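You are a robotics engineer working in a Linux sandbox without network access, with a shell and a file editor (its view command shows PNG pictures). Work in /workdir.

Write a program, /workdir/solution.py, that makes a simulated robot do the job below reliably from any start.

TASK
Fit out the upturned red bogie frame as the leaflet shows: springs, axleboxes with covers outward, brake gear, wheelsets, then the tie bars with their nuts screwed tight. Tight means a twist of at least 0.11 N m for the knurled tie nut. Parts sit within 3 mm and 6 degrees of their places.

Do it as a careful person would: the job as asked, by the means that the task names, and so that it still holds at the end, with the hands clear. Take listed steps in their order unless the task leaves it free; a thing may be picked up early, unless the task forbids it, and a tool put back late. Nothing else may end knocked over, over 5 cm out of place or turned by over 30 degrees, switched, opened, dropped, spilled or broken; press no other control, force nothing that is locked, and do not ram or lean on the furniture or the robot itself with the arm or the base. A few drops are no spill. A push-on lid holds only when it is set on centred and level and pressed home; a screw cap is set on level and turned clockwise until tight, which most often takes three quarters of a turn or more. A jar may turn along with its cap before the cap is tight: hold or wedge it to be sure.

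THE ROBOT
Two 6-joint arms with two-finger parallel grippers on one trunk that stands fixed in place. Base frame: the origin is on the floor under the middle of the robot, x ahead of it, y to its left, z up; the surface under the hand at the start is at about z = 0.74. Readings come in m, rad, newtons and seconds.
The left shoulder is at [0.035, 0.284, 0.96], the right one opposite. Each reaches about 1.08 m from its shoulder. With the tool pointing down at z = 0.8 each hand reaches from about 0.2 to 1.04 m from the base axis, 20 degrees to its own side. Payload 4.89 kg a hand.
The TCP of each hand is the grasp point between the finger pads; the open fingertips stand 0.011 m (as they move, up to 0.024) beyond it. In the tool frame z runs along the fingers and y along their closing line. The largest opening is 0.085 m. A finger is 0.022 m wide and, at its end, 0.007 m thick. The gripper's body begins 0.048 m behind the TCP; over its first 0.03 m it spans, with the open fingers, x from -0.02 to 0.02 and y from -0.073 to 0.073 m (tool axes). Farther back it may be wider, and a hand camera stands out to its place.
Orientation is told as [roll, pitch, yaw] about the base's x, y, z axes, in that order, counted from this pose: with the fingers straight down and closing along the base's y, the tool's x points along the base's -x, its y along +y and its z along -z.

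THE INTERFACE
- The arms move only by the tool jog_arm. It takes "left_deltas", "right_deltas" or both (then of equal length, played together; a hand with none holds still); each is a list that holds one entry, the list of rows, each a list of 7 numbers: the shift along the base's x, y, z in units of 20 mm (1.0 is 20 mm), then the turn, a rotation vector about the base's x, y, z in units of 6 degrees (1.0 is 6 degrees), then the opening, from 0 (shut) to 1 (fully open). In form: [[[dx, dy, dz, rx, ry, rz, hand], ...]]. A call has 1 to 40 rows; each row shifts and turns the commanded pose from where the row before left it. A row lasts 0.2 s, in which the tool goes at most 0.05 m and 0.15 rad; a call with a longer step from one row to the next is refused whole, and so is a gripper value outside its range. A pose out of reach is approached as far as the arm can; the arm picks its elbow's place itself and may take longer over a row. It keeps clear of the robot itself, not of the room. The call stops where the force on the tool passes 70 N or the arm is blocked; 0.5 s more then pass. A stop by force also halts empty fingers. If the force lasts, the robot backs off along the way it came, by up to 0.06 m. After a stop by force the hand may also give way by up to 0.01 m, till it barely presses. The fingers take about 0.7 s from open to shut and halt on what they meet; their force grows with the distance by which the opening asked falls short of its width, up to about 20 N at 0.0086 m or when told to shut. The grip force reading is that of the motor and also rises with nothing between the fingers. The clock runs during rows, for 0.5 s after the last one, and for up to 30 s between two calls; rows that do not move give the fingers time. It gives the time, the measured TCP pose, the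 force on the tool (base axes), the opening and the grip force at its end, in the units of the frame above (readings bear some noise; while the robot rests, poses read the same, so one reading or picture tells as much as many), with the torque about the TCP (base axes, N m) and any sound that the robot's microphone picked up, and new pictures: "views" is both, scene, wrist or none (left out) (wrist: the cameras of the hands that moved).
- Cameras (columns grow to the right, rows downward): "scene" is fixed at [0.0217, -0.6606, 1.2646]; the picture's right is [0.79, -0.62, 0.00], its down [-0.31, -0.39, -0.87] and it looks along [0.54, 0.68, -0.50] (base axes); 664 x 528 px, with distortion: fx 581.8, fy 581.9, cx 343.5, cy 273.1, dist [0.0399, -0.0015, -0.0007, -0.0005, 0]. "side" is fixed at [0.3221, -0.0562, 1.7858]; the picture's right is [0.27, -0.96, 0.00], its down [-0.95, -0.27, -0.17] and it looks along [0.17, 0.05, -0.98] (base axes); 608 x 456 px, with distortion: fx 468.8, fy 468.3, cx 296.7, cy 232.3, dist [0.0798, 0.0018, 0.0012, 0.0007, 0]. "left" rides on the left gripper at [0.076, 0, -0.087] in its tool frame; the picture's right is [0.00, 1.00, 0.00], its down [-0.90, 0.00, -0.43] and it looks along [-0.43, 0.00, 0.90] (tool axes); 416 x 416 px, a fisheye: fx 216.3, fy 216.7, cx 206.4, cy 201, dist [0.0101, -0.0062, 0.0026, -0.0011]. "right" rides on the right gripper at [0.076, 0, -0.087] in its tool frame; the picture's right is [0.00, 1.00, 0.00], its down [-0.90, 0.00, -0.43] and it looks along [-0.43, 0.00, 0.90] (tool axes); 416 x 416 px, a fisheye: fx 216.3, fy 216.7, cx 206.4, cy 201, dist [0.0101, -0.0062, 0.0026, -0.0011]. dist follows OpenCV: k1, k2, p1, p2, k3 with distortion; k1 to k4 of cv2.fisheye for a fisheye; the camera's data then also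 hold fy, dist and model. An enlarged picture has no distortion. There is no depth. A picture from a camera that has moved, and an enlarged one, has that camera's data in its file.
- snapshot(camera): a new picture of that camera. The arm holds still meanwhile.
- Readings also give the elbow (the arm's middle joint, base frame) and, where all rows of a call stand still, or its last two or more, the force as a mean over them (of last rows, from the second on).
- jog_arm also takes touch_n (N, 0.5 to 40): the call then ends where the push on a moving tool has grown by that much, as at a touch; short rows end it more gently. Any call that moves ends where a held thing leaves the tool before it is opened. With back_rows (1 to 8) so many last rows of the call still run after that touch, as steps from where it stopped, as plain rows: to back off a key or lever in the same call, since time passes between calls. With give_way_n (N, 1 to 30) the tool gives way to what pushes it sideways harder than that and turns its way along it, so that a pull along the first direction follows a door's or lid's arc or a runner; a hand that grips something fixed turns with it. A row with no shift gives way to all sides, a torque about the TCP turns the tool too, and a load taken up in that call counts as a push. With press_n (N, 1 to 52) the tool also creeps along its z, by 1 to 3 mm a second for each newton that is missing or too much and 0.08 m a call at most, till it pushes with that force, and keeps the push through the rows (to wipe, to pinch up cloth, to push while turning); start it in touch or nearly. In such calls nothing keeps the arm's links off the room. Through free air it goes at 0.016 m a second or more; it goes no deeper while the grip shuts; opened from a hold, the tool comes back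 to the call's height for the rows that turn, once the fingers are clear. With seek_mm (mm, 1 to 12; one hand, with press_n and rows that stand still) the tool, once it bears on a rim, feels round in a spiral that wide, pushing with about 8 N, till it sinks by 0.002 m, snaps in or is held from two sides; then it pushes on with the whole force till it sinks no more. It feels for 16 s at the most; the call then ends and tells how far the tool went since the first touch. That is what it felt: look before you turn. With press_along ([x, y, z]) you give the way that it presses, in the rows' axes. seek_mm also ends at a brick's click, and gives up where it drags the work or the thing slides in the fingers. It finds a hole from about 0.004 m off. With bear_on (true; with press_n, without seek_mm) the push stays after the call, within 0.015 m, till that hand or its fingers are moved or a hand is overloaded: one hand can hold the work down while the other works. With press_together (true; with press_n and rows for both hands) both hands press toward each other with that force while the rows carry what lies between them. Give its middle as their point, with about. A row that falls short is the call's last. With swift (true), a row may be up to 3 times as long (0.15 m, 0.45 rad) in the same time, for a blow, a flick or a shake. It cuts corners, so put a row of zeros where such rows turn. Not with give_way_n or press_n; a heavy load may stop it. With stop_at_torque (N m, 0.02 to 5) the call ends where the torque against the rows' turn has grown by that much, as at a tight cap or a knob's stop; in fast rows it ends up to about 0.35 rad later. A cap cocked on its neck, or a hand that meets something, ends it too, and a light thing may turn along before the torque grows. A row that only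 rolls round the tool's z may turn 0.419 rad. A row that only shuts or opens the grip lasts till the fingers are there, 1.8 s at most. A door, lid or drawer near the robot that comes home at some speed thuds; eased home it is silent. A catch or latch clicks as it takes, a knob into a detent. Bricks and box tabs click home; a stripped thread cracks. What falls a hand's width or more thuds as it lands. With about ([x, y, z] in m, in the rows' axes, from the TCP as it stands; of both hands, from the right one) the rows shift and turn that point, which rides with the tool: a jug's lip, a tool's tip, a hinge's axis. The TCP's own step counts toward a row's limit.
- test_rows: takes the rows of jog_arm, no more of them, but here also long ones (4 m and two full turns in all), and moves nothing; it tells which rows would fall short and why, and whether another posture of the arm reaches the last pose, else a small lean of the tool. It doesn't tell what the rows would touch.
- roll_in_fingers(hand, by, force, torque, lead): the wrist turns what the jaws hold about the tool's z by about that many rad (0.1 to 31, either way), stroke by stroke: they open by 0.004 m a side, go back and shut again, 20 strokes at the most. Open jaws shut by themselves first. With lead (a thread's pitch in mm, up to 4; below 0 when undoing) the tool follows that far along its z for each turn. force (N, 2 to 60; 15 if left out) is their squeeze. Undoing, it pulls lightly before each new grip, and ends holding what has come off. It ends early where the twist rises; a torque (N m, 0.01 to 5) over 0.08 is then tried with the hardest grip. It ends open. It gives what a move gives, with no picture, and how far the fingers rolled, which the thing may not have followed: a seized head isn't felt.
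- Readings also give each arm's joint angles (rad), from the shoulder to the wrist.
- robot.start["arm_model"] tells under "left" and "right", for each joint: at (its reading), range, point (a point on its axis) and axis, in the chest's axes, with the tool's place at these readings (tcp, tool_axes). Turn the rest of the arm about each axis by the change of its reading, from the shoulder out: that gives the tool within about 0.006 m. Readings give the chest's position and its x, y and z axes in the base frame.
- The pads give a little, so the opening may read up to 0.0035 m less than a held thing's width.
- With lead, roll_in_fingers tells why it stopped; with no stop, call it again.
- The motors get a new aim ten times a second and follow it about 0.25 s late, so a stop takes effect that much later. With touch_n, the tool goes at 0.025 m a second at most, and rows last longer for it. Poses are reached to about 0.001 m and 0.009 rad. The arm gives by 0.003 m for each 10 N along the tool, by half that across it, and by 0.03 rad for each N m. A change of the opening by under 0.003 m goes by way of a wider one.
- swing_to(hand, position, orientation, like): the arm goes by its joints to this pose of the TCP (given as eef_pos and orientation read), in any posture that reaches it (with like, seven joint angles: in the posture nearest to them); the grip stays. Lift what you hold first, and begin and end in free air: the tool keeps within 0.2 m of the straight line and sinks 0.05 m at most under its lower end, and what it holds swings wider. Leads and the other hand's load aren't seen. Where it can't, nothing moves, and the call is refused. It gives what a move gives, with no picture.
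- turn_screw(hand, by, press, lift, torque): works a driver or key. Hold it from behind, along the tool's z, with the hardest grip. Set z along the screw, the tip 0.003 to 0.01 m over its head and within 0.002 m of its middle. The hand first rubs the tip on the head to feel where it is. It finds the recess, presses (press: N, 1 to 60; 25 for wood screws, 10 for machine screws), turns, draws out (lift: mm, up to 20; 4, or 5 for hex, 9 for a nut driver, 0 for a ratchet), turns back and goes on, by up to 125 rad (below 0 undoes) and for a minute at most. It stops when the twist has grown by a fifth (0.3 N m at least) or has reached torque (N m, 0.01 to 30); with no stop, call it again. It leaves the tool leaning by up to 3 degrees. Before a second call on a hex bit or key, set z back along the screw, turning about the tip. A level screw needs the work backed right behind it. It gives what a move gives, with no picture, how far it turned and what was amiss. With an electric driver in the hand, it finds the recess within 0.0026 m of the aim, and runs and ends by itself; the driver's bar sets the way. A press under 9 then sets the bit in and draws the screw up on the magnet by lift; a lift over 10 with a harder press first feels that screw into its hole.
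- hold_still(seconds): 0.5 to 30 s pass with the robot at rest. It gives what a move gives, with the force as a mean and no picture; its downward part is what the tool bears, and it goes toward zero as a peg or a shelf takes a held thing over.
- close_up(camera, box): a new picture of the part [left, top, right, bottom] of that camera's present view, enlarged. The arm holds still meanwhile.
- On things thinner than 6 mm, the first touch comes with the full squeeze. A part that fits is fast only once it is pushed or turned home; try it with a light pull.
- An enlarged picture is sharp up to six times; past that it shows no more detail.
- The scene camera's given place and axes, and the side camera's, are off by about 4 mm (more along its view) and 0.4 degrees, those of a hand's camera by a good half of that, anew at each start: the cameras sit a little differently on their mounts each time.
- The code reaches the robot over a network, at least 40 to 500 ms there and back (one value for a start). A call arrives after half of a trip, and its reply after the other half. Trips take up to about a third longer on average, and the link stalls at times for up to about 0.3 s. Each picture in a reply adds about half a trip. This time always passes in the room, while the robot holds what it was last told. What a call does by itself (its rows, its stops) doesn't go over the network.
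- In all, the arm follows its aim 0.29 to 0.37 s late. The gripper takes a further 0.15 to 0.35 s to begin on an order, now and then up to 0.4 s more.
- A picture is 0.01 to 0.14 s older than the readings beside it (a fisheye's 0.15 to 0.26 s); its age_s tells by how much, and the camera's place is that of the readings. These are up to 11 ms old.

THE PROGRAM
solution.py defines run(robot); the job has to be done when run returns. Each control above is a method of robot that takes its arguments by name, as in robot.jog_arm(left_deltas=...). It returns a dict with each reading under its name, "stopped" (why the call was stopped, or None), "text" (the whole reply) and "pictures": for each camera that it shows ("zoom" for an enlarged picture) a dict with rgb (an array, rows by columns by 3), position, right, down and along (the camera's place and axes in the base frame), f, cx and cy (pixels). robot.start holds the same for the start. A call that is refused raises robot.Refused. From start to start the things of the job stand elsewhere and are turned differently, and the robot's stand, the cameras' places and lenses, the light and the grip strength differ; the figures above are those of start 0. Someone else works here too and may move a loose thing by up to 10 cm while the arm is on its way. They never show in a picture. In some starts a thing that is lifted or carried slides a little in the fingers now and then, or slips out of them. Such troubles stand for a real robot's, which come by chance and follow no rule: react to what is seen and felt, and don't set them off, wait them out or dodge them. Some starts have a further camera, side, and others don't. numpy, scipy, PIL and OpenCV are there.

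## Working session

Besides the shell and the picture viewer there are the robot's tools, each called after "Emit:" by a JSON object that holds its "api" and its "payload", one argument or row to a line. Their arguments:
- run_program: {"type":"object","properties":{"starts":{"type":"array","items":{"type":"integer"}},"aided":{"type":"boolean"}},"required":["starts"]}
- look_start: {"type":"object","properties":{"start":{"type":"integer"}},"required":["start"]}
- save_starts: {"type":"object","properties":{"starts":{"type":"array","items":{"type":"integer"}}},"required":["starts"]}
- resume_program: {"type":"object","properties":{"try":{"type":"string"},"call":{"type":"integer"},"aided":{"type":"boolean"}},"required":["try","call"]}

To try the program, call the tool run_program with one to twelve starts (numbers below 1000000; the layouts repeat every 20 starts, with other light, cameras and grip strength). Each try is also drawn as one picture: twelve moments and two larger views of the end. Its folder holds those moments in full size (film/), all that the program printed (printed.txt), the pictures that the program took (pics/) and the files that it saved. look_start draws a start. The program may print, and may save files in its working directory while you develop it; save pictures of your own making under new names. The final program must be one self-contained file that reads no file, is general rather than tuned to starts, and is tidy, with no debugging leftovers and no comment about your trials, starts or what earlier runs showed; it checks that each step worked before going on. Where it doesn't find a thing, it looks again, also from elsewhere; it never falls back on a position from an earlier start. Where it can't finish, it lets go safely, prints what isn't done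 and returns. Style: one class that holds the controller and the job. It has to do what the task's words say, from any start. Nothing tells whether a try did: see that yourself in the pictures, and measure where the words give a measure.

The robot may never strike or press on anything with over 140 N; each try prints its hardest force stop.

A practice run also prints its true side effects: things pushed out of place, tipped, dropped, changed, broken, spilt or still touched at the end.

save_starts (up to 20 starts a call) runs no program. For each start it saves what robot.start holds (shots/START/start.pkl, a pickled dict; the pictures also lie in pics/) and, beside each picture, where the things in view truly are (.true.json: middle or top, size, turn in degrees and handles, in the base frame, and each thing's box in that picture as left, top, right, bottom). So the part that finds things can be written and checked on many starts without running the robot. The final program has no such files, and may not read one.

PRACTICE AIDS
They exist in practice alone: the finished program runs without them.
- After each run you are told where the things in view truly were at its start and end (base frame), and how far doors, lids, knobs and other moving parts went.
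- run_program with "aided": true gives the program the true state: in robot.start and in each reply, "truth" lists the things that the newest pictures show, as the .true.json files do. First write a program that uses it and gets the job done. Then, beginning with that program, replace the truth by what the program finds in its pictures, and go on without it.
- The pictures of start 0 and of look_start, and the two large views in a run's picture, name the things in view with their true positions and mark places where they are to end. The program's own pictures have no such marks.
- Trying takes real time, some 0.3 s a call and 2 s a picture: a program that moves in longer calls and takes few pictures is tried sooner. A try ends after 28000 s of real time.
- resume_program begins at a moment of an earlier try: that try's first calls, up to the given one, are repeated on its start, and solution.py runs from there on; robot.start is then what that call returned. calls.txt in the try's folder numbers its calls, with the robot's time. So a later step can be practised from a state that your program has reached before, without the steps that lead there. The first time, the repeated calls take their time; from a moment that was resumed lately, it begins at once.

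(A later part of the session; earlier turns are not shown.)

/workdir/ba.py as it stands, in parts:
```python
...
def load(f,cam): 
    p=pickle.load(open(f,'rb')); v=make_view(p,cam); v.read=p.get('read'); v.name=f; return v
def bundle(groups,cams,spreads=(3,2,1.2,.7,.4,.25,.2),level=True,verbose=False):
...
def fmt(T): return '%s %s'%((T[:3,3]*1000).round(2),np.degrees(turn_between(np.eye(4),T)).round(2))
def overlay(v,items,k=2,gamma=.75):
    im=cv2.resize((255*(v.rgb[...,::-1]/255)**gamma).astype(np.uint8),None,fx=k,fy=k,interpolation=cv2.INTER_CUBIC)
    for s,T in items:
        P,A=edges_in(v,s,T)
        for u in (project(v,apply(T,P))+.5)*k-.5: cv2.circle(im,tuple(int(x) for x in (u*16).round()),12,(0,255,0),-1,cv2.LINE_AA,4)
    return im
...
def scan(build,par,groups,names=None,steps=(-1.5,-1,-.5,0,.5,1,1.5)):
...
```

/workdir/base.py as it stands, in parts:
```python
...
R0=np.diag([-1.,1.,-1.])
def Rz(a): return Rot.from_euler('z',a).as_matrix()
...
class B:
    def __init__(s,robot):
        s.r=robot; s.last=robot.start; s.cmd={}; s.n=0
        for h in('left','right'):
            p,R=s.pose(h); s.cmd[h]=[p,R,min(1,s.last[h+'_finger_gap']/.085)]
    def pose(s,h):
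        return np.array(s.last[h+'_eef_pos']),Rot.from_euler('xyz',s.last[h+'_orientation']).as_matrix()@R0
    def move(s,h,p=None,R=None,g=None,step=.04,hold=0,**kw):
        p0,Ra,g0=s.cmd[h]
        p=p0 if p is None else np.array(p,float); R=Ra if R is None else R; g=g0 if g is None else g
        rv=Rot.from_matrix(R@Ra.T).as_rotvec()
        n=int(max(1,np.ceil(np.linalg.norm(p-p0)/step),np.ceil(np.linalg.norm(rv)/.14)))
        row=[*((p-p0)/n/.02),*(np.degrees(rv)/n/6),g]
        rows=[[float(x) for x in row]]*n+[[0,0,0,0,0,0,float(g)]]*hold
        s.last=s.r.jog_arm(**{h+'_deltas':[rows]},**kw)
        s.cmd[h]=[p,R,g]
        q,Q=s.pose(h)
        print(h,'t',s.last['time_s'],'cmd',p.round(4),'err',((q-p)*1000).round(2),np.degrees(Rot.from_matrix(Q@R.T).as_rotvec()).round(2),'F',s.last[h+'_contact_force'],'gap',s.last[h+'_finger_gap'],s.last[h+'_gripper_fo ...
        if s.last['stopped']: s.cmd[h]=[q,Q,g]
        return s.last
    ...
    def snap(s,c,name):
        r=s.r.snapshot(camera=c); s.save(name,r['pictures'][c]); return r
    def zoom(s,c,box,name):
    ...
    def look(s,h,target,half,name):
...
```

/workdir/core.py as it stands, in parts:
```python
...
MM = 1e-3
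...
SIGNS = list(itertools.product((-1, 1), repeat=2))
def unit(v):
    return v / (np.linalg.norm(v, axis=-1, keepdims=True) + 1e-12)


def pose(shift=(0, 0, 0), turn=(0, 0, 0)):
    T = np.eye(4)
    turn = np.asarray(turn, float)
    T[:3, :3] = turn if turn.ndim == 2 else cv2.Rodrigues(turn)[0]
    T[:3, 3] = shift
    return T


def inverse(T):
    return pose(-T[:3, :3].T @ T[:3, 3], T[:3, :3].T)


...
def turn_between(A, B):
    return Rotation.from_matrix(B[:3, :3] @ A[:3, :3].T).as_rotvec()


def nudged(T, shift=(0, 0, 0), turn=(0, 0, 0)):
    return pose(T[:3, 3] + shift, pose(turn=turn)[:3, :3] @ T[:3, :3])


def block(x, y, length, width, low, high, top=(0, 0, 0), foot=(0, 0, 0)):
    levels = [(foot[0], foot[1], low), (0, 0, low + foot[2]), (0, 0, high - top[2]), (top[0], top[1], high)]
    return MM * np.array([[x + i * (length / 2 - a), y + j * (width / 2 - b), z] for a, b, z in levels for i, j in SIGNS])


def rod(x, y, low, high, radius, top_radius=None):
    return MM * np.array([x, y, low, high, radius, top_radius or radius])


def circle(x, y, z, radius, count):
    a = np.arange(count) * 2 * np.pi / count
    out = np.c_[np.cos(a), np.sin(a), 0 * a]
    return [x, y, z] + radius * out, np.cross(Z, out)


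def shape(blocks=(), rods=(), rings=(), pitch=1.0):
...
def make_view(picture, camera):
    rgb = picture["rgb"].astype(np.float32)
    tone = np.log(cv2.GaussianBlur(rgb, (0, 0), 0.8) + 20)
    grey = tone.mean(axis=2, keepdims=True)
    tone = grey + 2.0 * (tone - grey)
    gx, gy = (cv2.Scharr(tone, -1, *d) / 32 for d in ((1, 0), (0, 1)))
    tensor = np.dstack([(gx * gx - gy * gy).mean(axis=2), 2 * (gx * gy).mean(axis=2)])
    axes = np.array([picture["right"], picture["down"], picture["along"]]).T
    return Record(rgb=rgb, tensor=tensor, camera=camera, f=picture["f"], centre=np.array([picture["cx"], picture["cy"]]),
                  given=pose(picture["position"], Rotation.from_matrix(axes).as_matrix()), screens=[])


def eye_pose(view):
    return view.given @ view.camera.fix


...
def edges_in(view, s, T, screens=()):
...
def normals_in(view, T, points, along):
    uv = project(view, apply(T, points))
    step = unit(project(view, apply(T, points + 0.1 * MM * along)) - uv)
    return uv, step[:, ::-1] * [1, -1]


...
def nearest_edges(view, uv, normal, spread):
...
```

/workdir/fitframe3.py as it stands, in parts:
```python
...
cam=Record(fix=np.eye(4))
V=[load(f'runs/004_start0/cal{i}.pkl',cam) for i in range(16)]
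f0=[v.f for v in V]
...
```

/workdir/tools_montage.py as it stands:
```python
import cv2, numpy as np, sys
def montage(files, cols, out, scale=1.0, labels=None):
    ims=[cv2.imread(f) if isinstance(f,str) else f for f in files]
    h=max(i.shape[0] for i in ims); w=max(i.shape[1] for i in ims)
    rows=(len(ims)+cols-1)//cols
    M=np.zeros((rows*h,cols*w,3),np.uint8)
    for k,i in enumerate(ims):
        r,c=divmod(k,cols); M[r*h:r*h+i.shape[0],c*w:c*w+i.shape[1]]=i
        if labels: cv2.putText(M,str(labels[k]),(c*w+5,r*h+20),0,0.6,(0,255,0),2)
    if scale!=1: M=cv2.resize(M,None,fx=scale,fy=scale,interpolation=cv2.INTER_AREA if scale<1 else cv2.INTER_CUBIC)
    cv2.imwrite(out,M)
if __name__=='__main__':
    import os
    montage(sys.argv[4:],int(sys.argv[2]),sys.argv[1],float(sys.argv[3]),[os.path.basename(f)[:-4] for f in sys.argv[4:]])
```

```bash
cd /workdir; export OPENBLAS_NUM_THREADS=1; cat > fitframe4.py <<'E'
from ba import *
from tools_montage import montage
def frame(wy=64.3,wt=9.8,L=119.6,s0=42,s1=67.6,sx=54.8,zb=14,zs=25.4,zt=66.3,cx=2,cy=1.5,cz=3.75,stx=109.8,sty=64.3,stz=84,sr=3,dr=9,dz=3,pr=3.75,pz=39,bw=23.1,bz=33.7,bx=15.3,by=28.1,br=5.8,boz=48,qr=2.5,qz=63.6,e0=112,e1=119.1,ez=34,BL=131,BW=82):
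    B=[block(0,0,2*BL,2*BW,0,zb),block(0,0,2*bw,2*wy,zb,bz)]; R=[]
    for j in(-1,1):
        B+=[block(0,j*wy,2*L,wt,zb,zs),block(0,j*wy,2*s0,wt,zs,zt,(cx,cy,cz)),block(j*(e0+e1)/2,0,e1-e0,2*wy-wt,zb,ez)]
    for i,j in SIGNS:
        B.append(block(i*(L+s1)/2,j*wy,L-s1,wt,zs,zt,(cx,cy,cz)))
        R+=[rod(i*stx,j*sty,zt,stz-1.5,sr),rod(i*stx,j*sty,stz-1.5,stz,sr,sr-1),rod(i*sx,j*sty,zs-dz,zs,dr),rod(i*sx,j*sty,zs,pz-3,pr),rod(i*sx,j*sty,pz-3,pz,pr,pr-2),
            rod(i*bx,j*by,bz,boz,br),rod(i*bx,j*by,boz,qz-2,qr),rod(i*bx,j*by,qz-2,qz,qr,qr-1.3)]
    return shape(B,R,pitch=4)
if __name__=='__main__':
  import inspect
  par={k:v.default for k,v in inspect.signature(frame).parameters.items()}
  cam=Record(fix=np.eye(4))
  V=[load(f'runs/004_start0/cal{i}.pkl',cam) for i in range(16)]+[load(f'runs/003_start0/fr{i}_{k}.pkl',cam) for i in range(6) for k in ('a','b','c')]
  g=Record(s=frame(**par),T=pose([.505,0,.749],-Z*np.pi/2),views=V)
  bundle([g],[cam],(1.5,.7,.4,.2,.2)); print(fmt(g.T),fmt(cam.fix),np.mean(g.scores).round(4))
  scan(frame,par,[g],steps=(-.6,-.2,0,.2,.6))
  g.s=frame(**par); bundle([g],[cam],(.4,.2,.2,.2)); print(fmt(g.T),fmt(cam.fix),np.mean(g.scores).round(4)); print(par)
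  for v in V:
    P,A=edges_in(v,g.s,g.T); uv,n=normals_in(v,g.T,P,A); d,w=nearest_edges(v,uv,n,1.5)
    x=np.linalg.lstsq(n*w[:,None]**.5,d*w**.5,rcond=None)[0]; print((x/v.f*300).round(2),end=' ')
E
time python3 fitframe4.py
```

```text
[504.6    0.16 749.55] [  0.     0.   -89.96] [-1.25 -0.27 -0.22] [-0.03 -0.13 -0.11] 0.6094
wy 64.1 [-1069     0   -82  -617 -2100] | wt 9.8 [-380   -5    0  -87 -611] | L 119.6 [-113  -30    0    0  -64] | s0 42.2 [-182  -65  -22    0  -33] | s1 67.6 [-193  -31    0  -11 -103] | sx 55.0 [-330  -87  -16    0 -150] | zb 14.2 [-237  -91  -27    0  -49] | zs 25.6 [-63 -17  -4   0 -34] | zt 66.3 [-259  -29    0  -21 -229] | cx 2.2 [-103  -17   -1    0  -46] | cy 1.5 [-781 -499    0  -14 -461] | cz 3.55 [ -46    0  -40 -484 -546] | stx 110.0 [-331 -127  -33    0 -111] | sty 64.1 [-391    0  -30 -240 -841] | stz 84.2 [-65  -9  -1   0 -52] | sr 3 [-336  -36    0 -115 -512] | dr 9 [-229  -31    0  -38 -208] | dz 2.4 [  0  -7 -15 -23 -42] | pr 3.75 [-288  -59    0  -14 -189] | pz 39.6 [-57 -34 -19 -16   0] | bw 23.3 [-243 -123  -56    0  -33] | bz 33.5 [-31   0  -4 -22 -80] | bx 15.1 [-162    0 -162 -417 -972] | by 28.1 [-769  -61    0 -176 -963] | br 5.8 [-438  -62    0 -101 -627] | boz 48 [-49  -2   0  -7 -64] | qr 2.7 [-803 -255  -28    0 -439] | qz 63.8 [-130  -25  -11    0  -65] | e0 112.2 [-450 -141  -33    0 -173] | e1 119.7 [-348 -158  -71   -1    0] | ez 33.4 [   0  -11  -57 -115 -254] | BL 131 [-54 -18   0 -12 -53] | BW 81.8 [ -86    0  -25  -84 -263] | 
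[504.59   0.31 749.41] [  0.     0.   -89.97] [-1.15 -0.66  0.28] [-0.08 -0.14 -0.09] 0.6662
{'wy': 64.1, 'wt': 9.8, 'L': 119.6, 's0': 42.2, 's1': 67.6, 'sx': 55.0, 'zb': 14.2, 'zs': 25.6, 'zt': 66.3, 'cx': 2.2, 'cy': 1.5, 'cz': 3.55, 'stx': 110.0, 'sty': 64.1, 'stz': 84.2, 'sr': 3, 'dr': 9, 'dz': 2.4, 'pr': 3.75, 'pz': 39.6, 'bw': 23.3, 'bz': 33.5, 'bx': 15.1, 'by': 28.1, 'br': 5.8, 'boz': 48, 'qr': 2.7, 'qz': 63.8, 'e0': 112.2, 'e1': 119.7, 'ez': 33.4, 'BL': 131, 'BW': 81.8}
[-0.25 -0.13] [-0.05  0.06] [-0.15  0.02] [-0.07  0.22] [ 0.13 -0.01] [-0.21 -0.19] [ 0.11 -0.14] [0.07 0.14] [ 0.02 -0.13] [ 0.12 -0.07] [-0.01  0.  ] [-0.12 -0.1 ] [-0.03 -0.16] [0.02 0.1 ] [-0.02  0.06] [0.08 0.05] [0.12 0.11] [ 0.18 -0.04] [0.   0.03] [-0.08 -0.1 ] [ 0.02 -0.04] [-0.01  0.05] [-0.    0.03] [-0.09 -0.05] [-0.05  0.09] [0.01 0.  ] [0.03 0.01] [-0.03 -0.02] [0.07 0.06] [-0.03  0.02] [ 0.04 -0.07] [0.12 0.05] [0.06 0.01] [ 0.05 -0.04] 
real	2m19.191s
user	2m16.786s
sys	0m1.017s
```

```bash
cd /workdir; export OPENBLAS_NUM_THREADS=1; cat > fitparts.py <<'E'
from ba import *
import inspect
from tools_montage import montage
def box(L=16,bw=12,W=9.8,fw=4.2,fh=15,floor=8,uw=5.5,H=20,cx=1.7,cz=3,ct=2.6,cr=7.5,cz0=10,cd=1.2):
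    B=[block(0,0,2*bw,2*W,0,floor),block(0,W+ct/2,2*bw,ct,0,H)]
    B+=[block(i*(bw+uw)/2,0,bw-uw,2*W,floor,H,(cx,0,cz)) for i in(-1,1)]
    B+=[block(i*(L+bw)/2,j*(W-fw/2),L-bw,fw,0,fh,foot=(0,1.3,2.5)) for i,j in SIGNS]
    c=circle(0,0,0,cr,16)[0]
    B.append(MM*np.array([[x,y,cz0+z] for x,z,_ in c for y in(W+ct,W+ct+cd)]))
    return shape(B,pitch=.8)
def link(L=44,W=13,H=11,hx=15.3,hr=3.6): return shape([block(0,0,L,W,0,H)],rings=[(i*hx,0,z,hr) for i in(-1,1) for z in(0,H)])
def nut(r=8,H=13,hr=3.2,c=.5): return shape(rods=[rod(0,0,0,H,r)],rings=[(0,0,z,hr) for z in(0,H)],pitch=.7)
def spring(r=7,H=17,z0=1,hr=4.8): return shape(rods=[rod(0,0,z0,H,r)],rings=[(0,0,z,hr) for z in(z0,H)],pitch=.7)
def beam(L=104,W=12,H=12,hx=28.1,hr=3.4,pr=2.5,pz=25,sx=47.5,sl=8,sw=4,sh=18,s0=0):
    return shape([block(0,0,L,W,0,H)]+[block(i*sx,W/2+sw/2,sl,sw,s0,sh) for i in(-1,1)],[rod(0,0,H,pz-2,pr),rod(0,0,pz-2,pz,pr,pr-1.3)],rings=[(i*hx,0,z,hr) for i in(-1,1) for z in(0,H)])
def bar(L=238,W=14,H=6,hx=110,hr=4,gl=60,gw=10,gh=17):
    return shape([block(0,0,L,W,0,H),block(0,0,gl,gw,H,gh)],rings=[(i*hx,0,z,hr) for i in(-1,1) for z in(0,H)],pitch=1.5)
def wheel(L=73,jr=5,ar=7,w0=43,ft=2,w1=53,fr=31,tr=27.5):
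    return shape(rods=[rod(0,0,-L,L,jr),rod(0,0,-w0,w0,ar)]+[rod(0,0,*sorted([i*a,i*b]),r) for i in(-1,1) for a,b,r in[(w0,w0+ft,fr),(w0+ft,w1,tr)]],pitch=2)
if __name__=='__main__':
  R=Record(fix=pose([-.0013,0,-.0002],np.radians([.02,-.1,-.1]))); Lc=Record(fix=np.eye(4))
  G={}
  for n,f,cam,T in[('box',box,R,pose([.494,-.318,.749],Z*np.radians(58+180))),('link',link,R,pose([.39,-.266,.749],Z*np.radians(27))),('nut',nut,R,pose([.4155,-.183,.749])),('spring',spring,R,pose([.524,-.246,.749])),
     ('beam',beam,Lc,pose([.676,.188,.749],Z*np.radians(21+180))),('bar',bar,Lc,pose([.642,0,.749],Z*np.pi/2)),('wheel',wheel,Lc,pose([.5,.214,.78],Y*np.pi/2))]:
    G[n]=Record(f=f,s=f(),T=T,views=[load(f'runs/003_start0/{n}{i}.pkl',cam) for i in range(3)],par={k:v.default for k,v in inspect.signature(f).parameters.items()})
  v=G['nut'].views[0]; C=eye_pose(v); d=C[:3,:3]@np.r_[(np.array([224,175])/1.2-v.centre)/v.f,1]; G['nut'].T[:2,3]=(C[:3,3]+d*(.762-C[2,3])/d[2])[:2]
  for st in[(-1.5,-1,-.5,0,.5,1,1.5),(-.5,-.2,0,.2,.5),(-.2,-.1,0,.1,.2)]:
    bundle(list(G.values()),[Lc])
    for n,g in G.items():
        import io,contextlib
        with contextlib.redirect_stdout(io.StringIO()): scan(g.f,g.par,[g],steps=st)
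        g.s=g.f(**g.par)
  bundle(list(G.values()),[Lc],(.5,.3,.2)); print(fmt(Lc.fix))
  for n,g in G.items(): print(n,fmt(g.T),np.round(g.scores,2),g.par)
  montage([overlay(G[n].views[i],[(G[n].s,G[n].T)],1.15) for n,i in[('box',0),('box',1),('box',2),('link',2),('nut',1),('spring',1),('beam',1),('beam',2),('bar',1),('bar',2),('wheel',1),('wheel',2)]],4,'tmp/a.png')
E
time python3 fitparts.py
```

```text
[-1.47 -0.33 -3.08] [ 0.21  0.05 -0.03]
box [ 493.83 -317.61  749.93] [  -0.     0.  -122.1] [0.47 0.73 0.77] {'L': 16, 'bw': 11.9, 'W': 9.9, 'fw': 4.3, 'fh': 16.7, 'floor': 9.9, 'uw': 5.5, 'H': 19.8, 'cx': 1.5, 'cz': 3, 'ct': 3.0, 'cr': 8.0, 'cz0': 11.4, 'cd': 1.1}
link [ 389.93 -265.79  749.89] [-0.   0.  26.7] [0.83 0.84 0.8 ] {'L': 43.6, 'W': 12.7, 'H': 10.9, 'hx': 14.9, 'hr': 3.4}
nut [ 414.66 -185.85  748.34] [0.   0.   0.33] [0.53 0.64 0.66] {'r': 7.9, 'H': 13, 'hr': 2.6, 'c': -1.7}
spring [ 523.84 -245.66  748.67] [0. 0. 0.] [0.67 0.73 0.74] {'r': 6.5, 'H': 16.4, 'z0': 1.7, 'hr': 6.6}
beam [675.25 187.89 748.58] [   0.     -0.   -159.27] [0.81 0.84 0.84] {'L': 104.2, 'W': 12, 'H': 11.8, 'hx': 28.2, 'hr': 3.2, 'pr': 2.6, 'pz': 25.5, 'sx': 48.8, 'sl': 6.8, 'sw': 4.5, 'sh': 15.8, 's0': 0.3}
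bar [641.26   0.17 748.59] [-0.   -0.   90.02] [0.86 0.52 0.84] {'L': 238.0, 'W': 13.8, 'H': 5.7, 'hx': 110, 'hr': 3.8, 'gl': 58.0, 'gw': 9, 'gh': 17.3}
wheel [499.27 213.73 779.89] [ 0.02 90.   -0.02] [0.63 0.71 0.67] {'L': 72.9, 'jr': 4.8, 'ar': 7, 'w0': 41.8, 'ft': 1.0, 'w1': 51.9, 'fr': 31, 'tr': 27.8}
real	0m15.015s
user	0m14.766s
sys	0m0.142s
```

View /workdir/tmp/a.png

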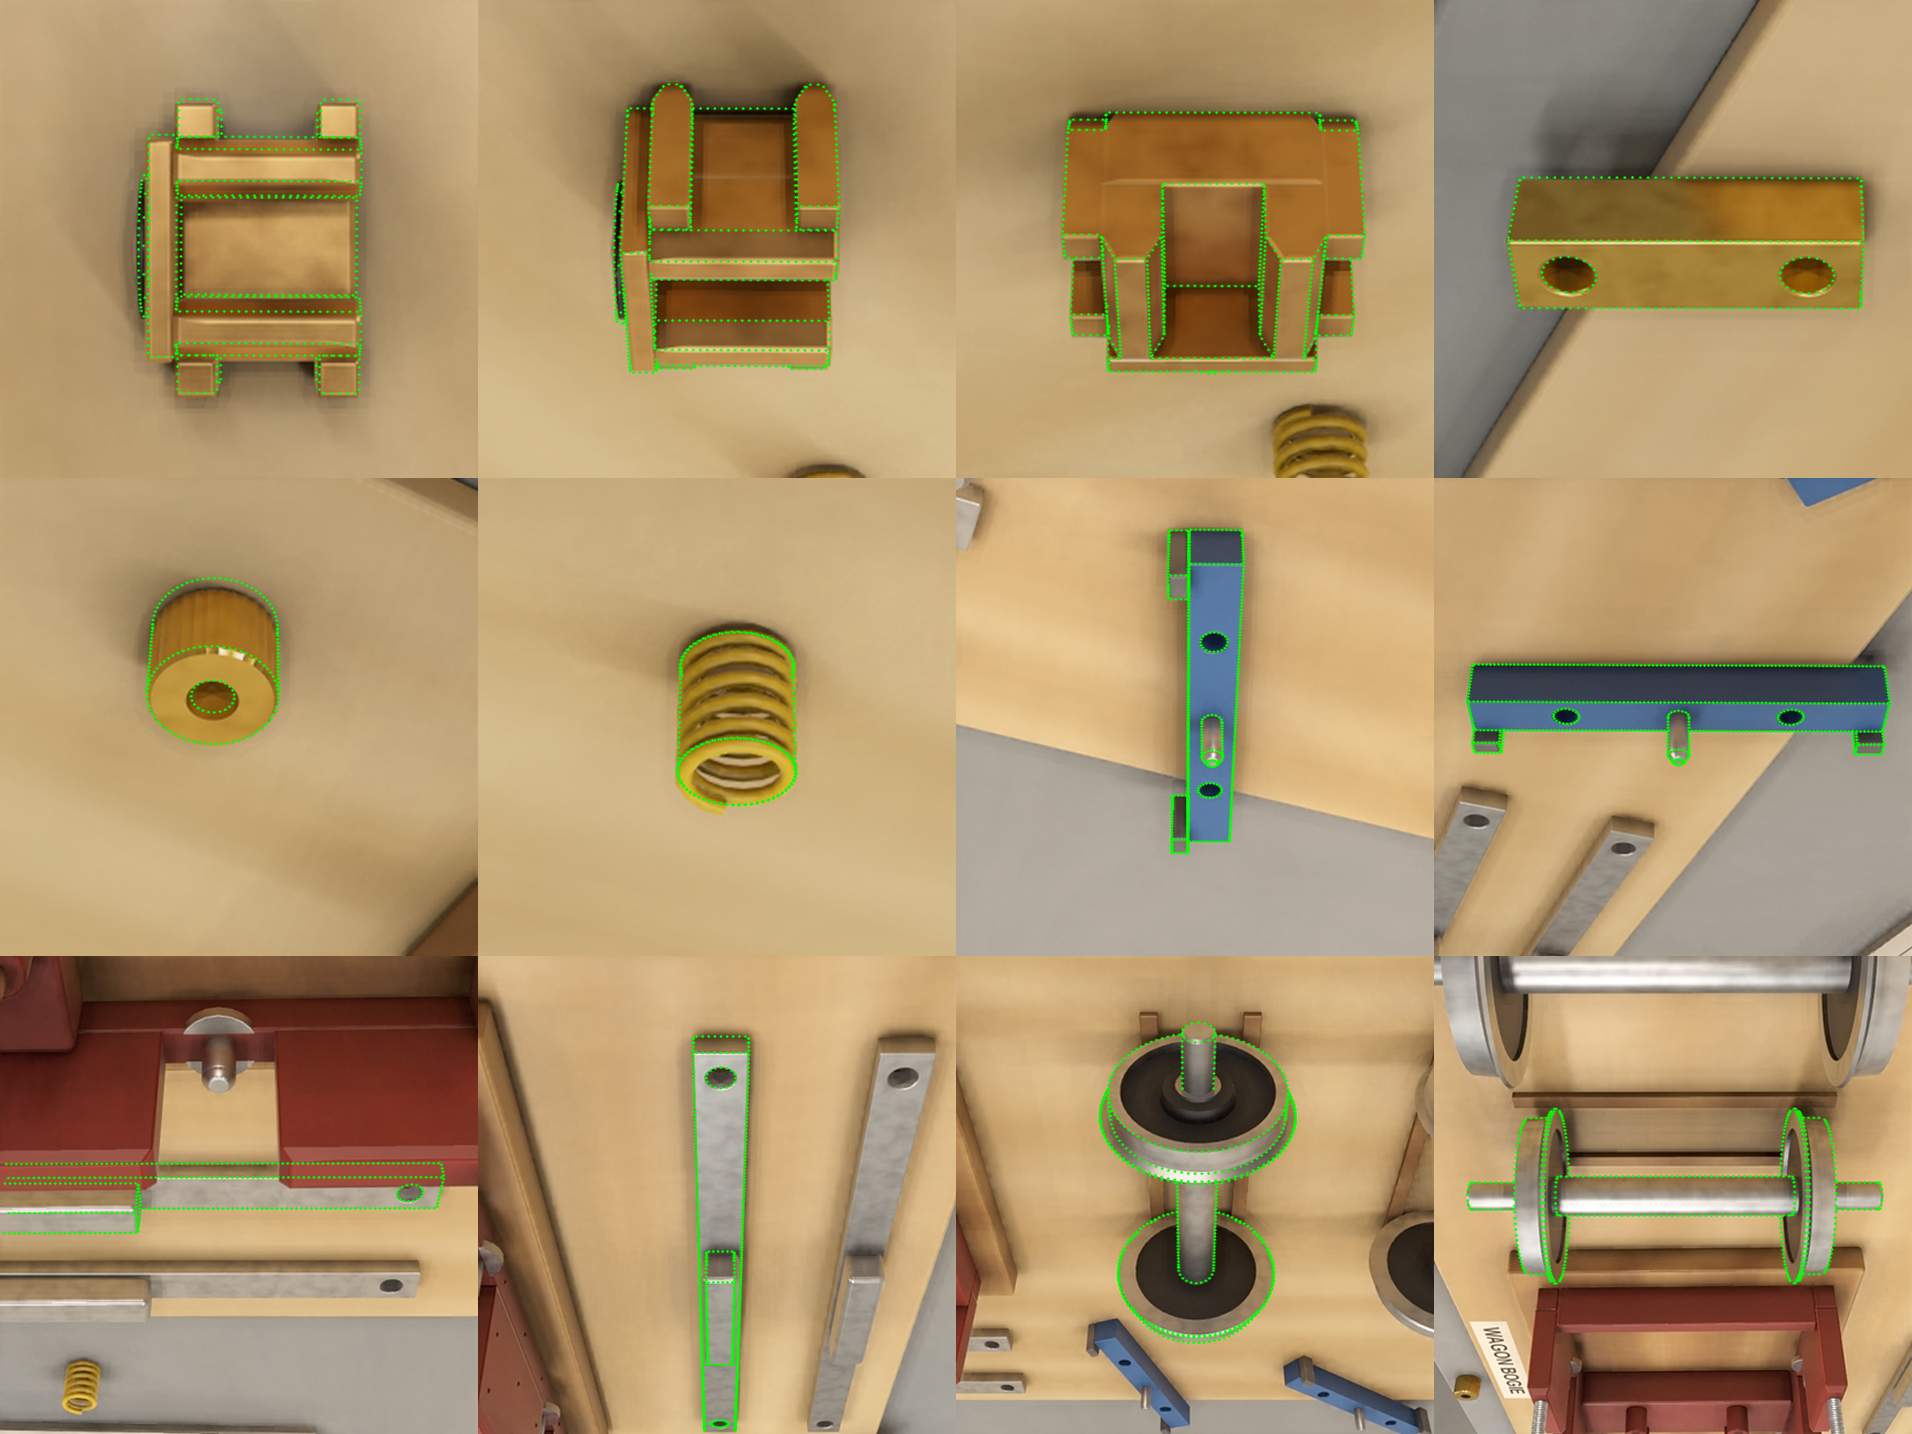

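```bash
cd /workdir
cat > mech.py <<'E'
import sys; sys.path.insert(0,'/workdir')
from ba import *
from base import B,R0,Rz,Ry,Rot
import fitparts,time
def wrap(a): return (a+np.pi)%(2*np.pi)-np.pi
def az(h,p):
    s=1 if h=='left' else -1; d=np.array(p[:2])-[.06,s*.42]
    return np.arctan2(d[1],d[0])+s*np.arcsin(.134/np.hypot(*d))
def split(h,T):
    ax=np.cross(-Z,T[:3,2]); tilt=unit(ax)*np.arctan2(np.linalg.norm(ax),-T[2,2])
    R=pose(turn=-tilt)[:3,:3]@T[:3,:3]@R0; a=az(h,T[:3,3])
    return np.r_[T[:3,3],tilt[:2],a+wrap(np.arctan2(R[1,0],R[0,0])-a)]
def join(v): return pose(v[:3],[v[3],v[4],0])@pose(turn=Rz(v[5])@R0)
class M(B):
    def __init__(s,r):
        B.__init__(s,r); s.T={h:s.tool(h) for h in s.cmd}; s.g={h:1. for h in s.cmd}
    def tool(s,h): return pose(*s.pose(h))
    def go(s,h,T=None,g=None,step=.04,hold=0,tag='',**kw):
        T=s.T[h] if T is None else T
        if g is not None: s.g[h]=g/85
        a,b=split(h,s.T[h]),split(h,T); n=int(max(1,np.ceil(np.linalg.norm((b-a)[:3])/step),np.ceil(np.linalg.norm((b-a)[3:])/.14)))
        P=[join(a+(b-a)*i/n) for i in range(n+1)]+[T]*hold
        rows=[np.r_[(v-u)[:3,3]/.02,np.degrees(turn_between(u,v))/6,s.g[h]].tolist() for u,v in zip(P,P[1:])]
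        for k in range(0,len(rows),40): s.last=s.r.jog_arm(**{h+'_deltas':[rows[k:k+40]]},**kw)
        Q=s.tool(h); e=(Q-T)[:3,3]; r=turn_between(T,Q); k=1 if np.linalg.norm(e)>.003 else .25
        s.T[h]=nudged(T,k*e,k*r)
        if s.last['stopped'] and 'touch_n' in kw: s.T[h]=nudged(T,e*Z)
        s.log(h,tag,e)
        return s.last
    def log(s,h,tag,e=np.zeros(3)):
        L=s.last; ex=[l for l in L['text'].split('\n') if not l.startswith(('left','right','time','chest'))]
        print(h[0],L['time_s'],tag,(np.array(L[h+'_eef_pos'])*1e3).round(1),'e',(e*1e3).round(1),'F',L[h+'_contact_force'],L[h+'_moment'],'gap',L[h+'_finger_gap'],L[h+'_gripper_force'],' '.join(ex).replace('the force on the tool changed by as much as was asked; the commanded pose now lies on the row\'s line, as far along as the tool got','TOUCH'))
    def true(s,r,name,near):
        c=[t for t in r['truth'] if name in t['name']]
        return min(c,key=lambda t:np.linalg.norm(np.array(t['centre'])-near)) if c else None
def run(robot):
    m=M(robot); tr=robot.start['truth']; t0=time.time()
    f=m.true(robot.start,'frame',0); fy=np.radians(f['yaw']); F=pose([f['centre'][0]-.0004,f['centre'][1],.749],Z*(fy if fy<0 else fy-np.pi))
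    home={'left':join(np.array([.5,.45,1.,0,0,0])),'right':join(np.array([.5,-.45,1.,0,0,0]))}
    for h in home: m.go(h,home[h])
    S=lambda x,y,z,a:pose(MM*np.array([x,y,z]),Z*np.radians(a))
    jobs=[('spring','right',14,5,0,[S(55*i,64*j,26,0) for i,j in SIGNS],42),('axlebox','right',23,6,1.5,[S(55*i,64*j,44,90-90*j) for i,j in SIGNS],25),
      ('beam','left',12,2,0,[S(15*i,0,48,-90*i) for i in(-1,1)],19),('link','right',13,2.5,0,[S(0,0,60,0)],17),('wheel','left',14,-10,0,[S(55*i,0,59,90) for i in(-1,1)],15),
      ('tie bar','left',9,7.5,0,[S(0,64*j,66.5,0) for j in(-1,1)],21),('nut','right',16,2,0,[S(110*i,64*j,82,0) for i,j in SIGNS],6)]
    for name,h,w,tip,off,seats,lead in jobs:
        parts=[t for t in tr if name in t['name']]
        if name=='nut':
            if abs(f['centre'][0]-.505)+abs(f['centre'][1])>.002: break
            p=robot.start['pictures']['side']; parts=[]
            for uv in[(296,295),(366,291),(438,337),(423,185)]:
                u=cv2.undistortPoints(np.array([[uv]],float),np.array([[p['f'],0,p['cx']],[0,p['fy'],p['cy']],[0,0,1]]),p['dist'])[0,0]
                d=u[0]*p['right']+u[1]*p['down']+p['along']; z=.749 if uv[0] in(366,423) else .74
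                parts.append(dict(centre=p['position']+d*(z+.008-p['position'][2])/d[2],yaw=90,tilt=0,foot_top_z=[z]))
        o='left' if h=='right' else 'right'; m.go(o,home[o])
        for k,(t,seat) in enumerate(zip(parts,seats)):
            if t['tilt'] not in(0,90): continue
            n=name.replace(' ','')+str(k); print('==',n,t,time.time()-t0)
            def grasp(t):
                yaw=np.radians(t['yaw']+{'axlebox':180,'beam':-90,'wheel':90}.get(name,0)) if name!='spring' else np.pi/2
                P=pose([*t['centre'][:2],t['foot_top_z'][0] if name!='wheel' else t['centre'][2]],Z*yaw)@pose(-Y*MM*{'axlebox':1.5,'beam':2.2}.get(name,0))
                G=min([pose(MM*np.array([0,off,tip+24]),Rz(a)@R0) for a in(0,np.pi)],key=lambda G:max(abs(split(h,A@G)[5]-az(h,A[:3,3]))+q for A,q in((P,.5),(F@seat,0))))
                return P,G
            P,G=grasp(t)
            m.go(h,nudged(P@G,Z*.13),w+16,hold=1,tag='over')
            r=m.look(h,P[:3,3],.13 if w<13 or name=='wheel' else .04,n+'_a')
            if name=='nut':
                cam=Record(fix=pose([-.0012,-.0004,0],np.radians([-.05,-.13,-.1]))); g=Record(s=fitparts.nut(H=12),T=P,views=[load(n+'_a.pkl',cam)])
                v=g.views[0]; ys,xs=np.nonzero(v.rgb[...,2]<.36*v.rgb[...,0]); C=eye_pose(v); d=C[:3,:3]@np.r_[(np.array([xs.mean(),ys.mean()])-v.centre)/v.f,1]; P[:2,3]=(C[:3,3]+d*(P[2,3]+.006-C[2,3])/d[2])[:2]
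                m.go(h,nudged(P@G,Z*.03),hold=1); m.look(h,P[:3,3],.03,n+'_b'); g.views.append(load(n+'_b.pkl',cam))
                bundle([g],[],(1,.5,.3)); print(fmt(P),fmt(g.T),g.scores); P[:3,3]=g.T[:3,3]
            else:
                t2=m.true(r,name,t['centre']) 
                if t2!=t: print('MOVED',t2,[x for x in robot.snapshot(camera=h)['truth'] if name in x['name']]); t=m.true(robot.snapshot(camera=h),name,t['centre']); P,G=grasp(t); m.go(h,nudged(P@G,Z*.13))
            m.go(h,nudged(P@G,Z*.02),tag='low'); m.go(h,P@G,step=.004,touch_n=5,tag='down'); m.go(h,g=0,hold=2,tag='shut')
            A=m.T[h].copy(); A[2,3]=.90; m.go(h,A,tag='lift')
            goal=F@seat@G; A=goal.copy(); A[2,3]=.90; m.go(h,A,tag='carry')
            m.go(h,nudged(goal,Z*MM*(lead+4)),hold=1,tag='hover')
            r=m.look(h,(m.T[h]@inverse(G))[:3,3],.05,n+'_c'); print('   held',m.true(r,name,goal[:3,3]),m.true(r,'frame',0))
            m.go(h,nudged(goal,-Z*MM*4),step=.002,touch_n=5,tag='insert')
            if name=='nut':
                for i in range(5):
                    m.last=robot.roll_in_fingers(hand=h,by=31,lead=1,torque=.15); m.log(h,'roll'); print(m.last['stopped'],m.last[h+'_orientation'],time.time()-t0)
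                    if m.last['stopped'] or 'twist' in m.last['text']: break
                m.T[h]=m.tool(h)
            m.go(h,g=w+8,hold=2,tag='open')
            A=m.T[h].copy(); A[2,3]=.90; m.go(h,A,hold=1,tag='up')
            r=m.look(h,(F@seat)[:3,3],.06,n+'_d'); print('   placed',(F@seat)[:3,3],m.true(r,name,goal[:3,3]))
            f2=m.true(r,'frame',0)
            if f2 and f2!=f: f=f2; print('   FRAME',f); fy=np.radians(f['yaw']); F=pose([*f['centre'][:2],.749],Z*(fy if fy<0 else fy-np.pi))
    for h in home: m.go(h,home[h])
E
cp mech.py solution.py
```

```text
(no output)
```

Emit:
{"api": "run_program", "payload": {
  "starts": [0],
  "aided": true
}}

```text
start 0: the program ran to its end; ended at 967 s after 276 calls; force stops 0; side effects: none; picture: runs/006_start0/film.png
truly, at the start (base frame, m): bogie frame middle [0.505, 0.0, 0.791], turned -90.0 degrees; yellow coil spring middle [0.554, -0.337, 0.758], turned 161.0 degrees; bronze axlebox middle [0.746, -0.249, 0.75], turned 103.0 degrees; yellow coil spring middle [0.762, -0.003, 0.749], turned 3.0 degrees; bronze axlebox middle [0.711, -0.153, 0.759], turned 162.0 degrees; yellow coil spring middle [0.524, -0.246, 0.758], turned 13.0 degrees; bronze axlebox middle [0.643, -0.161, 0.759], turned 37.0 degrees; yellow coil spring middle [0.552, -0.388, 0.758], turned 41.0 degrees; bronze axlebox middle [0.495, -0.319, 0.759], turned 58.0 degrees; wheelset middle [0.5, 0.314, 0.78], turned -90.0 degrees; tie bar middle [0.642, 0.0, 0.757], turned -90.0 degrees; blue brake beam middle [0.677, 0.186, 0.761], turned -69.0 degrees; wheelset middle [0.5, 0.214, 0.78], turned -90.0 degrees; tie bar middle [0.688, 0.0, 0.757], turned -90.0 degrees; blue brake beam middle [0.7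, 0.309, 0.761], turned 141.0 degrees; brass brake link middle [0.39, -0.266, 0.754], turned 27.0 degrees
truly, at the end (base frame, m): bogie frame middle [0.505, 0.0, 0.791], turned -90.0 degrees; yellow coil spring middle [0.441, 0.054, 0.784], turned -21.0 degrees; bronze axlebox middle [0.44, 0.055, 0.803], turned -90.0 degrees; yellow coil spring middle [0.569, 0.054, 0.784], turned -177.0 degrees; bronze axlebox middle [0.57, 0.055, 0.803], turned 90.0 degrees; yellow coil spring middle [0.442, -0.056, 0.784], turned -156.0 degrees; bronze axlebox middle [0.44, -0.055, 0.803], turned -90.0 degrees; yellow coil spring middle [0.569, -0.056, 0.784], turned -140.0 degrees; bronze axlebox middle [0.57, -0.056, 0.803], turned 90.0 degrees; wheelset middle [0.504, 0.054, 0.808], turned -90.0 degrees; tie bar middle [0.441, 0.0, 0.823], turned -90.0 degrees; blue brake beam middle [0.506, 0.017, 0.809], turned 90.0 degrees; wheelset middle [0.505, -0.056, 0.808], turned -90.0 degrees; tie bar middle [0.569, -0.001, 0.823], turned -90.0 degrees; blue brake beam middle [0.505, -0.017, 0.809], turned -90.0 degrees; brass brake link middle [0.505, -0.002, 0.827], turned -90.0 degrees
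 90, 'tilt': 0, 'foot_top_z': [0.749]} 692.7950081825256
r 779.3 over [ 679.  -250.4  906. ] e [ 0.1 -0.   1. ] F [0.1, -0.3, 0.3] [-0.03, 0.02, -0.01] gap 0.0324 0.0 
r 781.2  [ 679.7 -249.6  805.8] e [-0.4  0.8  0.8] F [-0.6, -0.4, -0.8] [0.04, 0.0, -0.04] gap 0.0324 0.1 
[ 680.14 -250.36  749.  ] [ 0.  0. 90.] [ 679.76 -248.8   748.02] [-0.    0.   89.99] [np.float64(0.66176186512469), np.float64(0.7447859685001039)]
r 782.6 low [ 679.4 -248.7  794.4] e [-0.4  0.1  0.4] F [0.9, 0.0, -0.2] [0.0, -0.01, 0.02] gap 0.0324 0.1 
r 784.6 down [ 680.1 -249.   775.3] e [ 0.3 -0.2  1.3] F [0.1, -0.1, -0.7] [-0.02, -0.01, 0.03] gap 0.0324 0.1 
r 786.4 shut [ 680.1 -249.   775.4] e [ 0.3 -0.1  1.1] F [0.1, -0.4, -0.5] [0.0, -0.02, -0.01] gap 0.0156 19.7 
r 788.0 lift [ 679.8 -248.2  901.1] e [-0.1  0.7  1.1] F [-0.8, 0.6, -0.1] [0.01, 0.03, 0.02] gap 0.0156 19.3 
r 793.3 carry [ 569.  -110.6  899.8] e [ 0.4 -0.6 -0.2] F [0.2, 0.8, 0.9] [0.0, 0.0, 0.01] gap 0.0156 20.0 
r 794.5 hover [ 569.  -110.5  866.6] e [ 0.4 -0.5 -0.4] F [0.2, 0.2, 0.3] [0.0, 0.0, 0.01] gap 0.0156 19.7 
   held None {'name': 'bogie frame', 'centre': [0.505, 0.0, 0.791], 'size': [0.264, 0.164, 0.084], 'yaw': -90.0, 'tilt': 0, 'foot_top_z': [0.749, 0.833]}
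r 797.3 insert [ 569.  -110.4  853.2] e [ 0.4 -0.4  0.2] F [0.3, -0.1, 0.2] [0.01, 0.04, 0.02] gap 0.0145 19.6 stopped in row 7 (right hand): TOUCH
r 857.0 roll [ 569.4 -109.8  851.4] e [0. 0. 0.] F [-0.2, -0.3, -0.5] [-0.01, 0.02, -0.01] gap 0.0232 0.1 fingers rolled: 16.406 strokes: 6
None [-0.003, -0.007, -2.278] 772.0568106174469
r 917.7 roll [ 569.1 -110.5  849.5] e [0. 0. 0.] F [-0.4, -0.2, 0.0] [-0.03, 0.01, 0.0] gap 0.0232 0.0 fingers rolled: 15.708 strokes: 6
None [-0.014, 0.002, -2.29] 847.8480677604675
r 960.2 roll [ 569.  -110.   848.7] e [0. 0. 0.] F [0.5, -0.7, -0.5] [0.02, 0.02, -0.02] gap 0.0232 0.1 fingers rolled: 5.603 strokes: 5 stopped: the twist at the wrist rose to the torque asked for
the twist at the wrist rose to the torque asked for [0.0, 0.015, -0.941] 905.3232855796814
r 961.6 open [ 569.  -110.   848.7] e [0. 0. 0.] F [1.0, 0.0, -0.3] [0.0, 0.01, -0.03] gap 0.0232 0.0 
r 963.0 up [ 569.4 -110.   900.1] e [0.4 0.  0.1] F [-0.7, -0.5, -0.1] [0.02, 0.0, -0.03] gap 0.0232 0.0 
   placed [ 0.5686 -0.11    0.831 ] None
l 964.2  [500.4 450.  999.4] e [ 0.4  0.  -0.6] F [-0.8, -0.1, -0.9] [0.01, 0.0, 0.0] gap 0.0167 0.1 
r 967.0  [ 500.3 -449.7 1000.8] e [0.3 0.3 0.8] F [-0.2, -0.2, 0.6] [-0.04, 0.02, 0.0] gap 0.0232 0.0
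```

```bash
cd /workdir; grep -E "^==|insert|roll|MOVED|FRAME| shut|down.*TOUCH" runs/006_start0/printed.txt | sed -E "s/\{.*\}//; s/ F \[.*\] gap/ gap/" | cut -c1-190; head -c 1500 runs/006_start0/printed.txt | tail -c 700; grep -v -E "^(r|l) |^==|held|placed|^\[|^None|^the twist" runs/006_start0/printed.txt | head
```

```text
== spring0  1.8822863101959229
r 14.1 shut [ 554.1 -336.9  777.3] e [ 0.1  0.1 -0.6] gap 0.0133 19.6 
r 28.8 insert [441.2  54.7 803.4] e [ 0.6 -0.3  3.4] gap 0.0133 19.9 stopped in row 26 (right hand): TOUCH
== spring1  23.450175285339355
r 40.5 shut [761.8  -3.5 769.4] e [-0.2 -0.4  0.3] gap 0.014 20.1 
r 55.0 insert [568.8  54.8 804.3] e [ 0.2 -0.2  4.3] gap 0.014 19.7 stopped in row 25 (right hand): TOUCH
== spring2  43.15015983581543
r 69.4 shut [ 524.8 -246.9  777.5] e [ 0.6 -0.7 -0.4] gap 0.0135 19.9 
r 83.9 insert [441.5 -54.9 803.1] e [0.9 0.1 3.1] gap 0.013 19.9 stopped in row 25 (right hand): TOUCH
== spring3  66.09678196907043
r 95.7 shut [ 552.1 -388.4  777.7] e [ 0.1 -0.3 -0.2] gap 0.0139 19.3 
r 110.6 insert [568.8 -54.6 803.3] e [0.2 0.4 3.3] gap 0.0139 19.7 stopped in row 26 (right hand): TOUCH
== axlebox0  87.99528813362122
r 126.1 shut [ 746.9 -248.2  770.5] e [0.7 0.6 0.4] gap 0.0227 20.1 
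r 138.5 insert [439.9  54.5 823.1] e [ 0.8 -0.5  4.1] gap 0.0227 20.1 stopped in row 17 (right hand): TOUCH
== axlebox1  107.18832540512085
r 151.2 shut [ 710.7 -152.7  778.3] e [-0.2  0.2 -0.5] gap 0.0227 19.4 
r 161.3 insert [570.   55.2 822.3] e [-0.1  0.2  3.3] gap 0.0227 19.7 stopped in row 17 (right hand): TOUCH
== axlebox2  125.00887203216553
r 174.8 shut [ 643.2 -160.9  778.8] e [ 0.1  0.1 -0.1] gap 0.0229 19.8 
r 186.2 insert [440.  -55.4 822.8] e [ 0.9 -0.4  3.8] gap 0.0229 20.3 stopped in row 17 (right hand): TOUCH
== axlebox3  142.60782980918884
r 200.0 shut [ 495.2 -319.3  779.4] e [ 0.1 -0.2  0.3] gap 0.0234 19.4 
r 209.5 insert [570.1 -55.8 823.4] e [ 0.  -0.8  4.4] gap 0.0234 19.5 stopped in row 16 (right hand): TOUCH
== beam0  161.78485369682312
l 224.1 shut [676.2 188.5 774.7] e [-0.   0.3 -0.2] gap 0.0119 20.0 
l 237.0 insert [504.8  14.6 822.7] e [ 0.2 -0.4  3.7] gap 0.0119 19.9 stopped in row 14 (left hand): TOUCH
== beam1  179.45342803001404
l 252.9 shut [702.  307.4 775.2] e [ 0.2 -0.2  0.2] gap 0.0118 19.4 
l 266.4 insert [504.8 -14.6 823.2] e [0.2 0.4 4.2] gap 0.0118 19.5 stopped in row 14 (left hand): TOUCH
== link0  203.0130410194397
r 282.8 shut [ 389.2 -266.6  775.2] e [-0.6 -0.5 -0.2] gap 0.0129 19.4 
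r 292.1 insert [505.5  -0.8 848.5] e [ 0.9 -0.8 17. ] gap 0.0129 19.3 stopped in row 8 (right hand): TOUCH
== wheel0  222.20705723762512
l 306.0 shut [499.9 314.1 793.3] e [-0.1  0.1 -0.5] gap 0.0135 19.8 
l 316.4 insert [504.3  55.  821.4] e [-0.3  0.   3.4] gap 0.0135 19.6 stopped in row 12 (left hand): TOUCH
== wheel1  238.49895668029785
l 327.2 shut [500.  214.2 793.6] e [-0.   0.2 -0.3] gap 0.0135 20.1 
l 335.8 insert [504.8 -54.7 821.6] e [0.2 0.3 3.6] gap 0.0135 19.6 stopped in row 12 (left hand): TOUCH
== tiebar0  255.2655324935913
l 348.6 shut [641.3   0.5 780.6] e [-0.5  0.4 -0.1] gap 0.0119 20.3 
l 357.6 insert [440.4   0.  846.4] e [-0.2  0.   3.4] gap 0.0119 19.6 stopped in row 15 (left hand): TOUCH
== tiebar1  271.39025259017944
l 368.8 shut [688.1   0.8 780.6] e [0.1 0.6 0.1] gap 0.0117 20.1 
l 377.1 insert [568.4  -0.1 846.6] e [-0.2 -0.1  3.6] gap 0.0117 19.7 stopped in row 15 (left hand): TOUCH
== nut0  288.09062242507935
r 392.3 down [365.9 -43.  772.3] e [ 0.2 -0.2  8.6] gap 0.0324 0.2 stopped in row 6 (right hand): TOUCH
r 394.3 shut [365.9 -43.1 772.6] e [ 0.2 -0.3  0.3] gap 0.0155 20.0 
r 404.2 insert [441.6 109.8 864.6] e [ 1.  -0.2 11.6] gap 0.0146 19.9 stopped in row 4 (right hand): TOUCH
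r 419.3 roll [441.4 109.5 862.8] e [0. 0. 0.] gap 0.0 11.2 fingers rolled: 0.0 strokes: 0 stopped: the grip shut on nothing
the grip shut on nothing [0.0, 0.001, 1.572] 312.00823974609375
== nut1  314.9276840686798
r 430.6 down [ 415.  -186.8  772.5] e [0.2 0.1 3.4] gap 0.0319 0.3 stopped in row 6 (right hand): TOUCH
r 433.0 shut [ 414.8 -186.6  773.1] e [-0.   0.3  0.6] gap 0.0155 20.3 
r 443.6 insert [568.8 110.1 851.6] e [ 0.2  0.1 -1.4] gap 0.0147 20.0 
r 502.8 roll [569.2 110.1 848.7] e [0. 0. 0.] gap 0.0231 0.0 fingers rolled: 16.232 strokes: 6
r 563.8 roll [569.2 109.5 846. ] e [0. 0. 0.] gap 0.0231 0.1 fingers rolled: 15.708 strokes: 6
r 599.1 roll [569.2 109.9 845.3] e [0. 0. 0.] gap 0.0231 0.1 fingers rolled: 5.603 strokes: 4 stopped: the twist at the wrist rose to the torque asked for
== nut2  502.62432765960693
r 610.8 down [ 365.5 -358.2  772.2] e [ 0.6 -0.2  7.6] gap 0.0324 0.0 stopped in row 6 (right hand): TOUCH
r 612.8 shut [ 365.6 -358.2  772.4] e [ 0.7 -0.2  0.2] gap 0.0148 19.9 
r 623.1 insert [ 441.  -109.1  859.6] e [0.4 0.9 6.6] gap 0.0148 19.1 stopped in row 5 (right hand): TOUCH
r 687.0 roll [ 441.4 -110.1  857.1] e [0. 0. 0.] gap 0.023 0.1 fingers rolled: 19.548 strokes: 7
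r 746.8 roll [ 441.6 -109.7  854.5] e [0. 0. 0.] gap 0.023 0.1 fingers rolled: 15.708 strokes: 6
r 771.3 roll [ 441.1 -110.4  854.4] e [0. 0. 0.] gap 0.023 0.1 fingers rolled: 2.513 strokes: 3 stopped: the twist at the wrist rose to the torque asked for
== nut3  692.7950081825256
r 786.4 shut [ 680.1 -249.   775.4] e [ 0.3 -0.1  1.1] gap 0.0156 19.7 
r 797.3 insert [ 569.  -110.4  853.2] e [ 0.4 -0.4  0.2] gap 0.0145 19.6 stopped in row 7 (right hand): TOUCH
r 857.0 roll [ 569.4 -109.8  851.4] e [0. 0. 0.] gap 0.0232 0.1 fingers rolled: 16.406 strokes: 6
r 917.7 roll [ 569.1 -110.5  849.5] e [0. 0. 0.] gap 0.0232 0.0 fingers rolled: 15.708 strokes: 6
r 960.2 roll [ 569.  -110.   848.7] e [0. 0. 0.] gap 0.0232 0.1 fingers rolled: 5.603 strokes: 5 stopped: the twist at the wrist rose to the torque asked for
 gap 0.0304 0.0 
r 14.1 shut [ 554.1 -336.9  777.3] e [ 0.1  0.1 -0.6] F [-0.8, -0.2, 0.1] [0.04, 0.03, -0.01] gap 0.0133 19.6 
r 15.7 lift [ 554.  -337.7  900.8] e [-0.  -0.7  0.8] F [0.3, 1.2, -1.0] [0.02, 0.03, -0.01] gap 0.0133 19.6 
r 21.0 carry [441.5  53.3 900.1] e [ 0.9 -1.7  0.1] F [-0.4, 0.3, 0.2] [0.02, 0.03, 0.03] gap 0.0133 19.6 
r 22.4 hover [442.   53.  850.5] e [ 1.4 -2.   0.5] F [1.0, -0.3, -0.2] [0.01, 0.01, 0.04] gap 0.0133 19.6 
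   held {'name': 'yellow coil spring', 'centre': [0.442, 0.053, 0.832], 'size': [0.014, 0.014, 0.018], 'yaw': -21.0, 'tilt': 0, 'foot_top_z': [0.822, 0.841]} {'name': 'bogie frame', 'centre': [0.505, 0.0, 0.791], 'size': [0.264, 0.164, 0.084], 'yathe grip shut on nothing [0.0, 0.001, 1.572] 312.00823974609375
```

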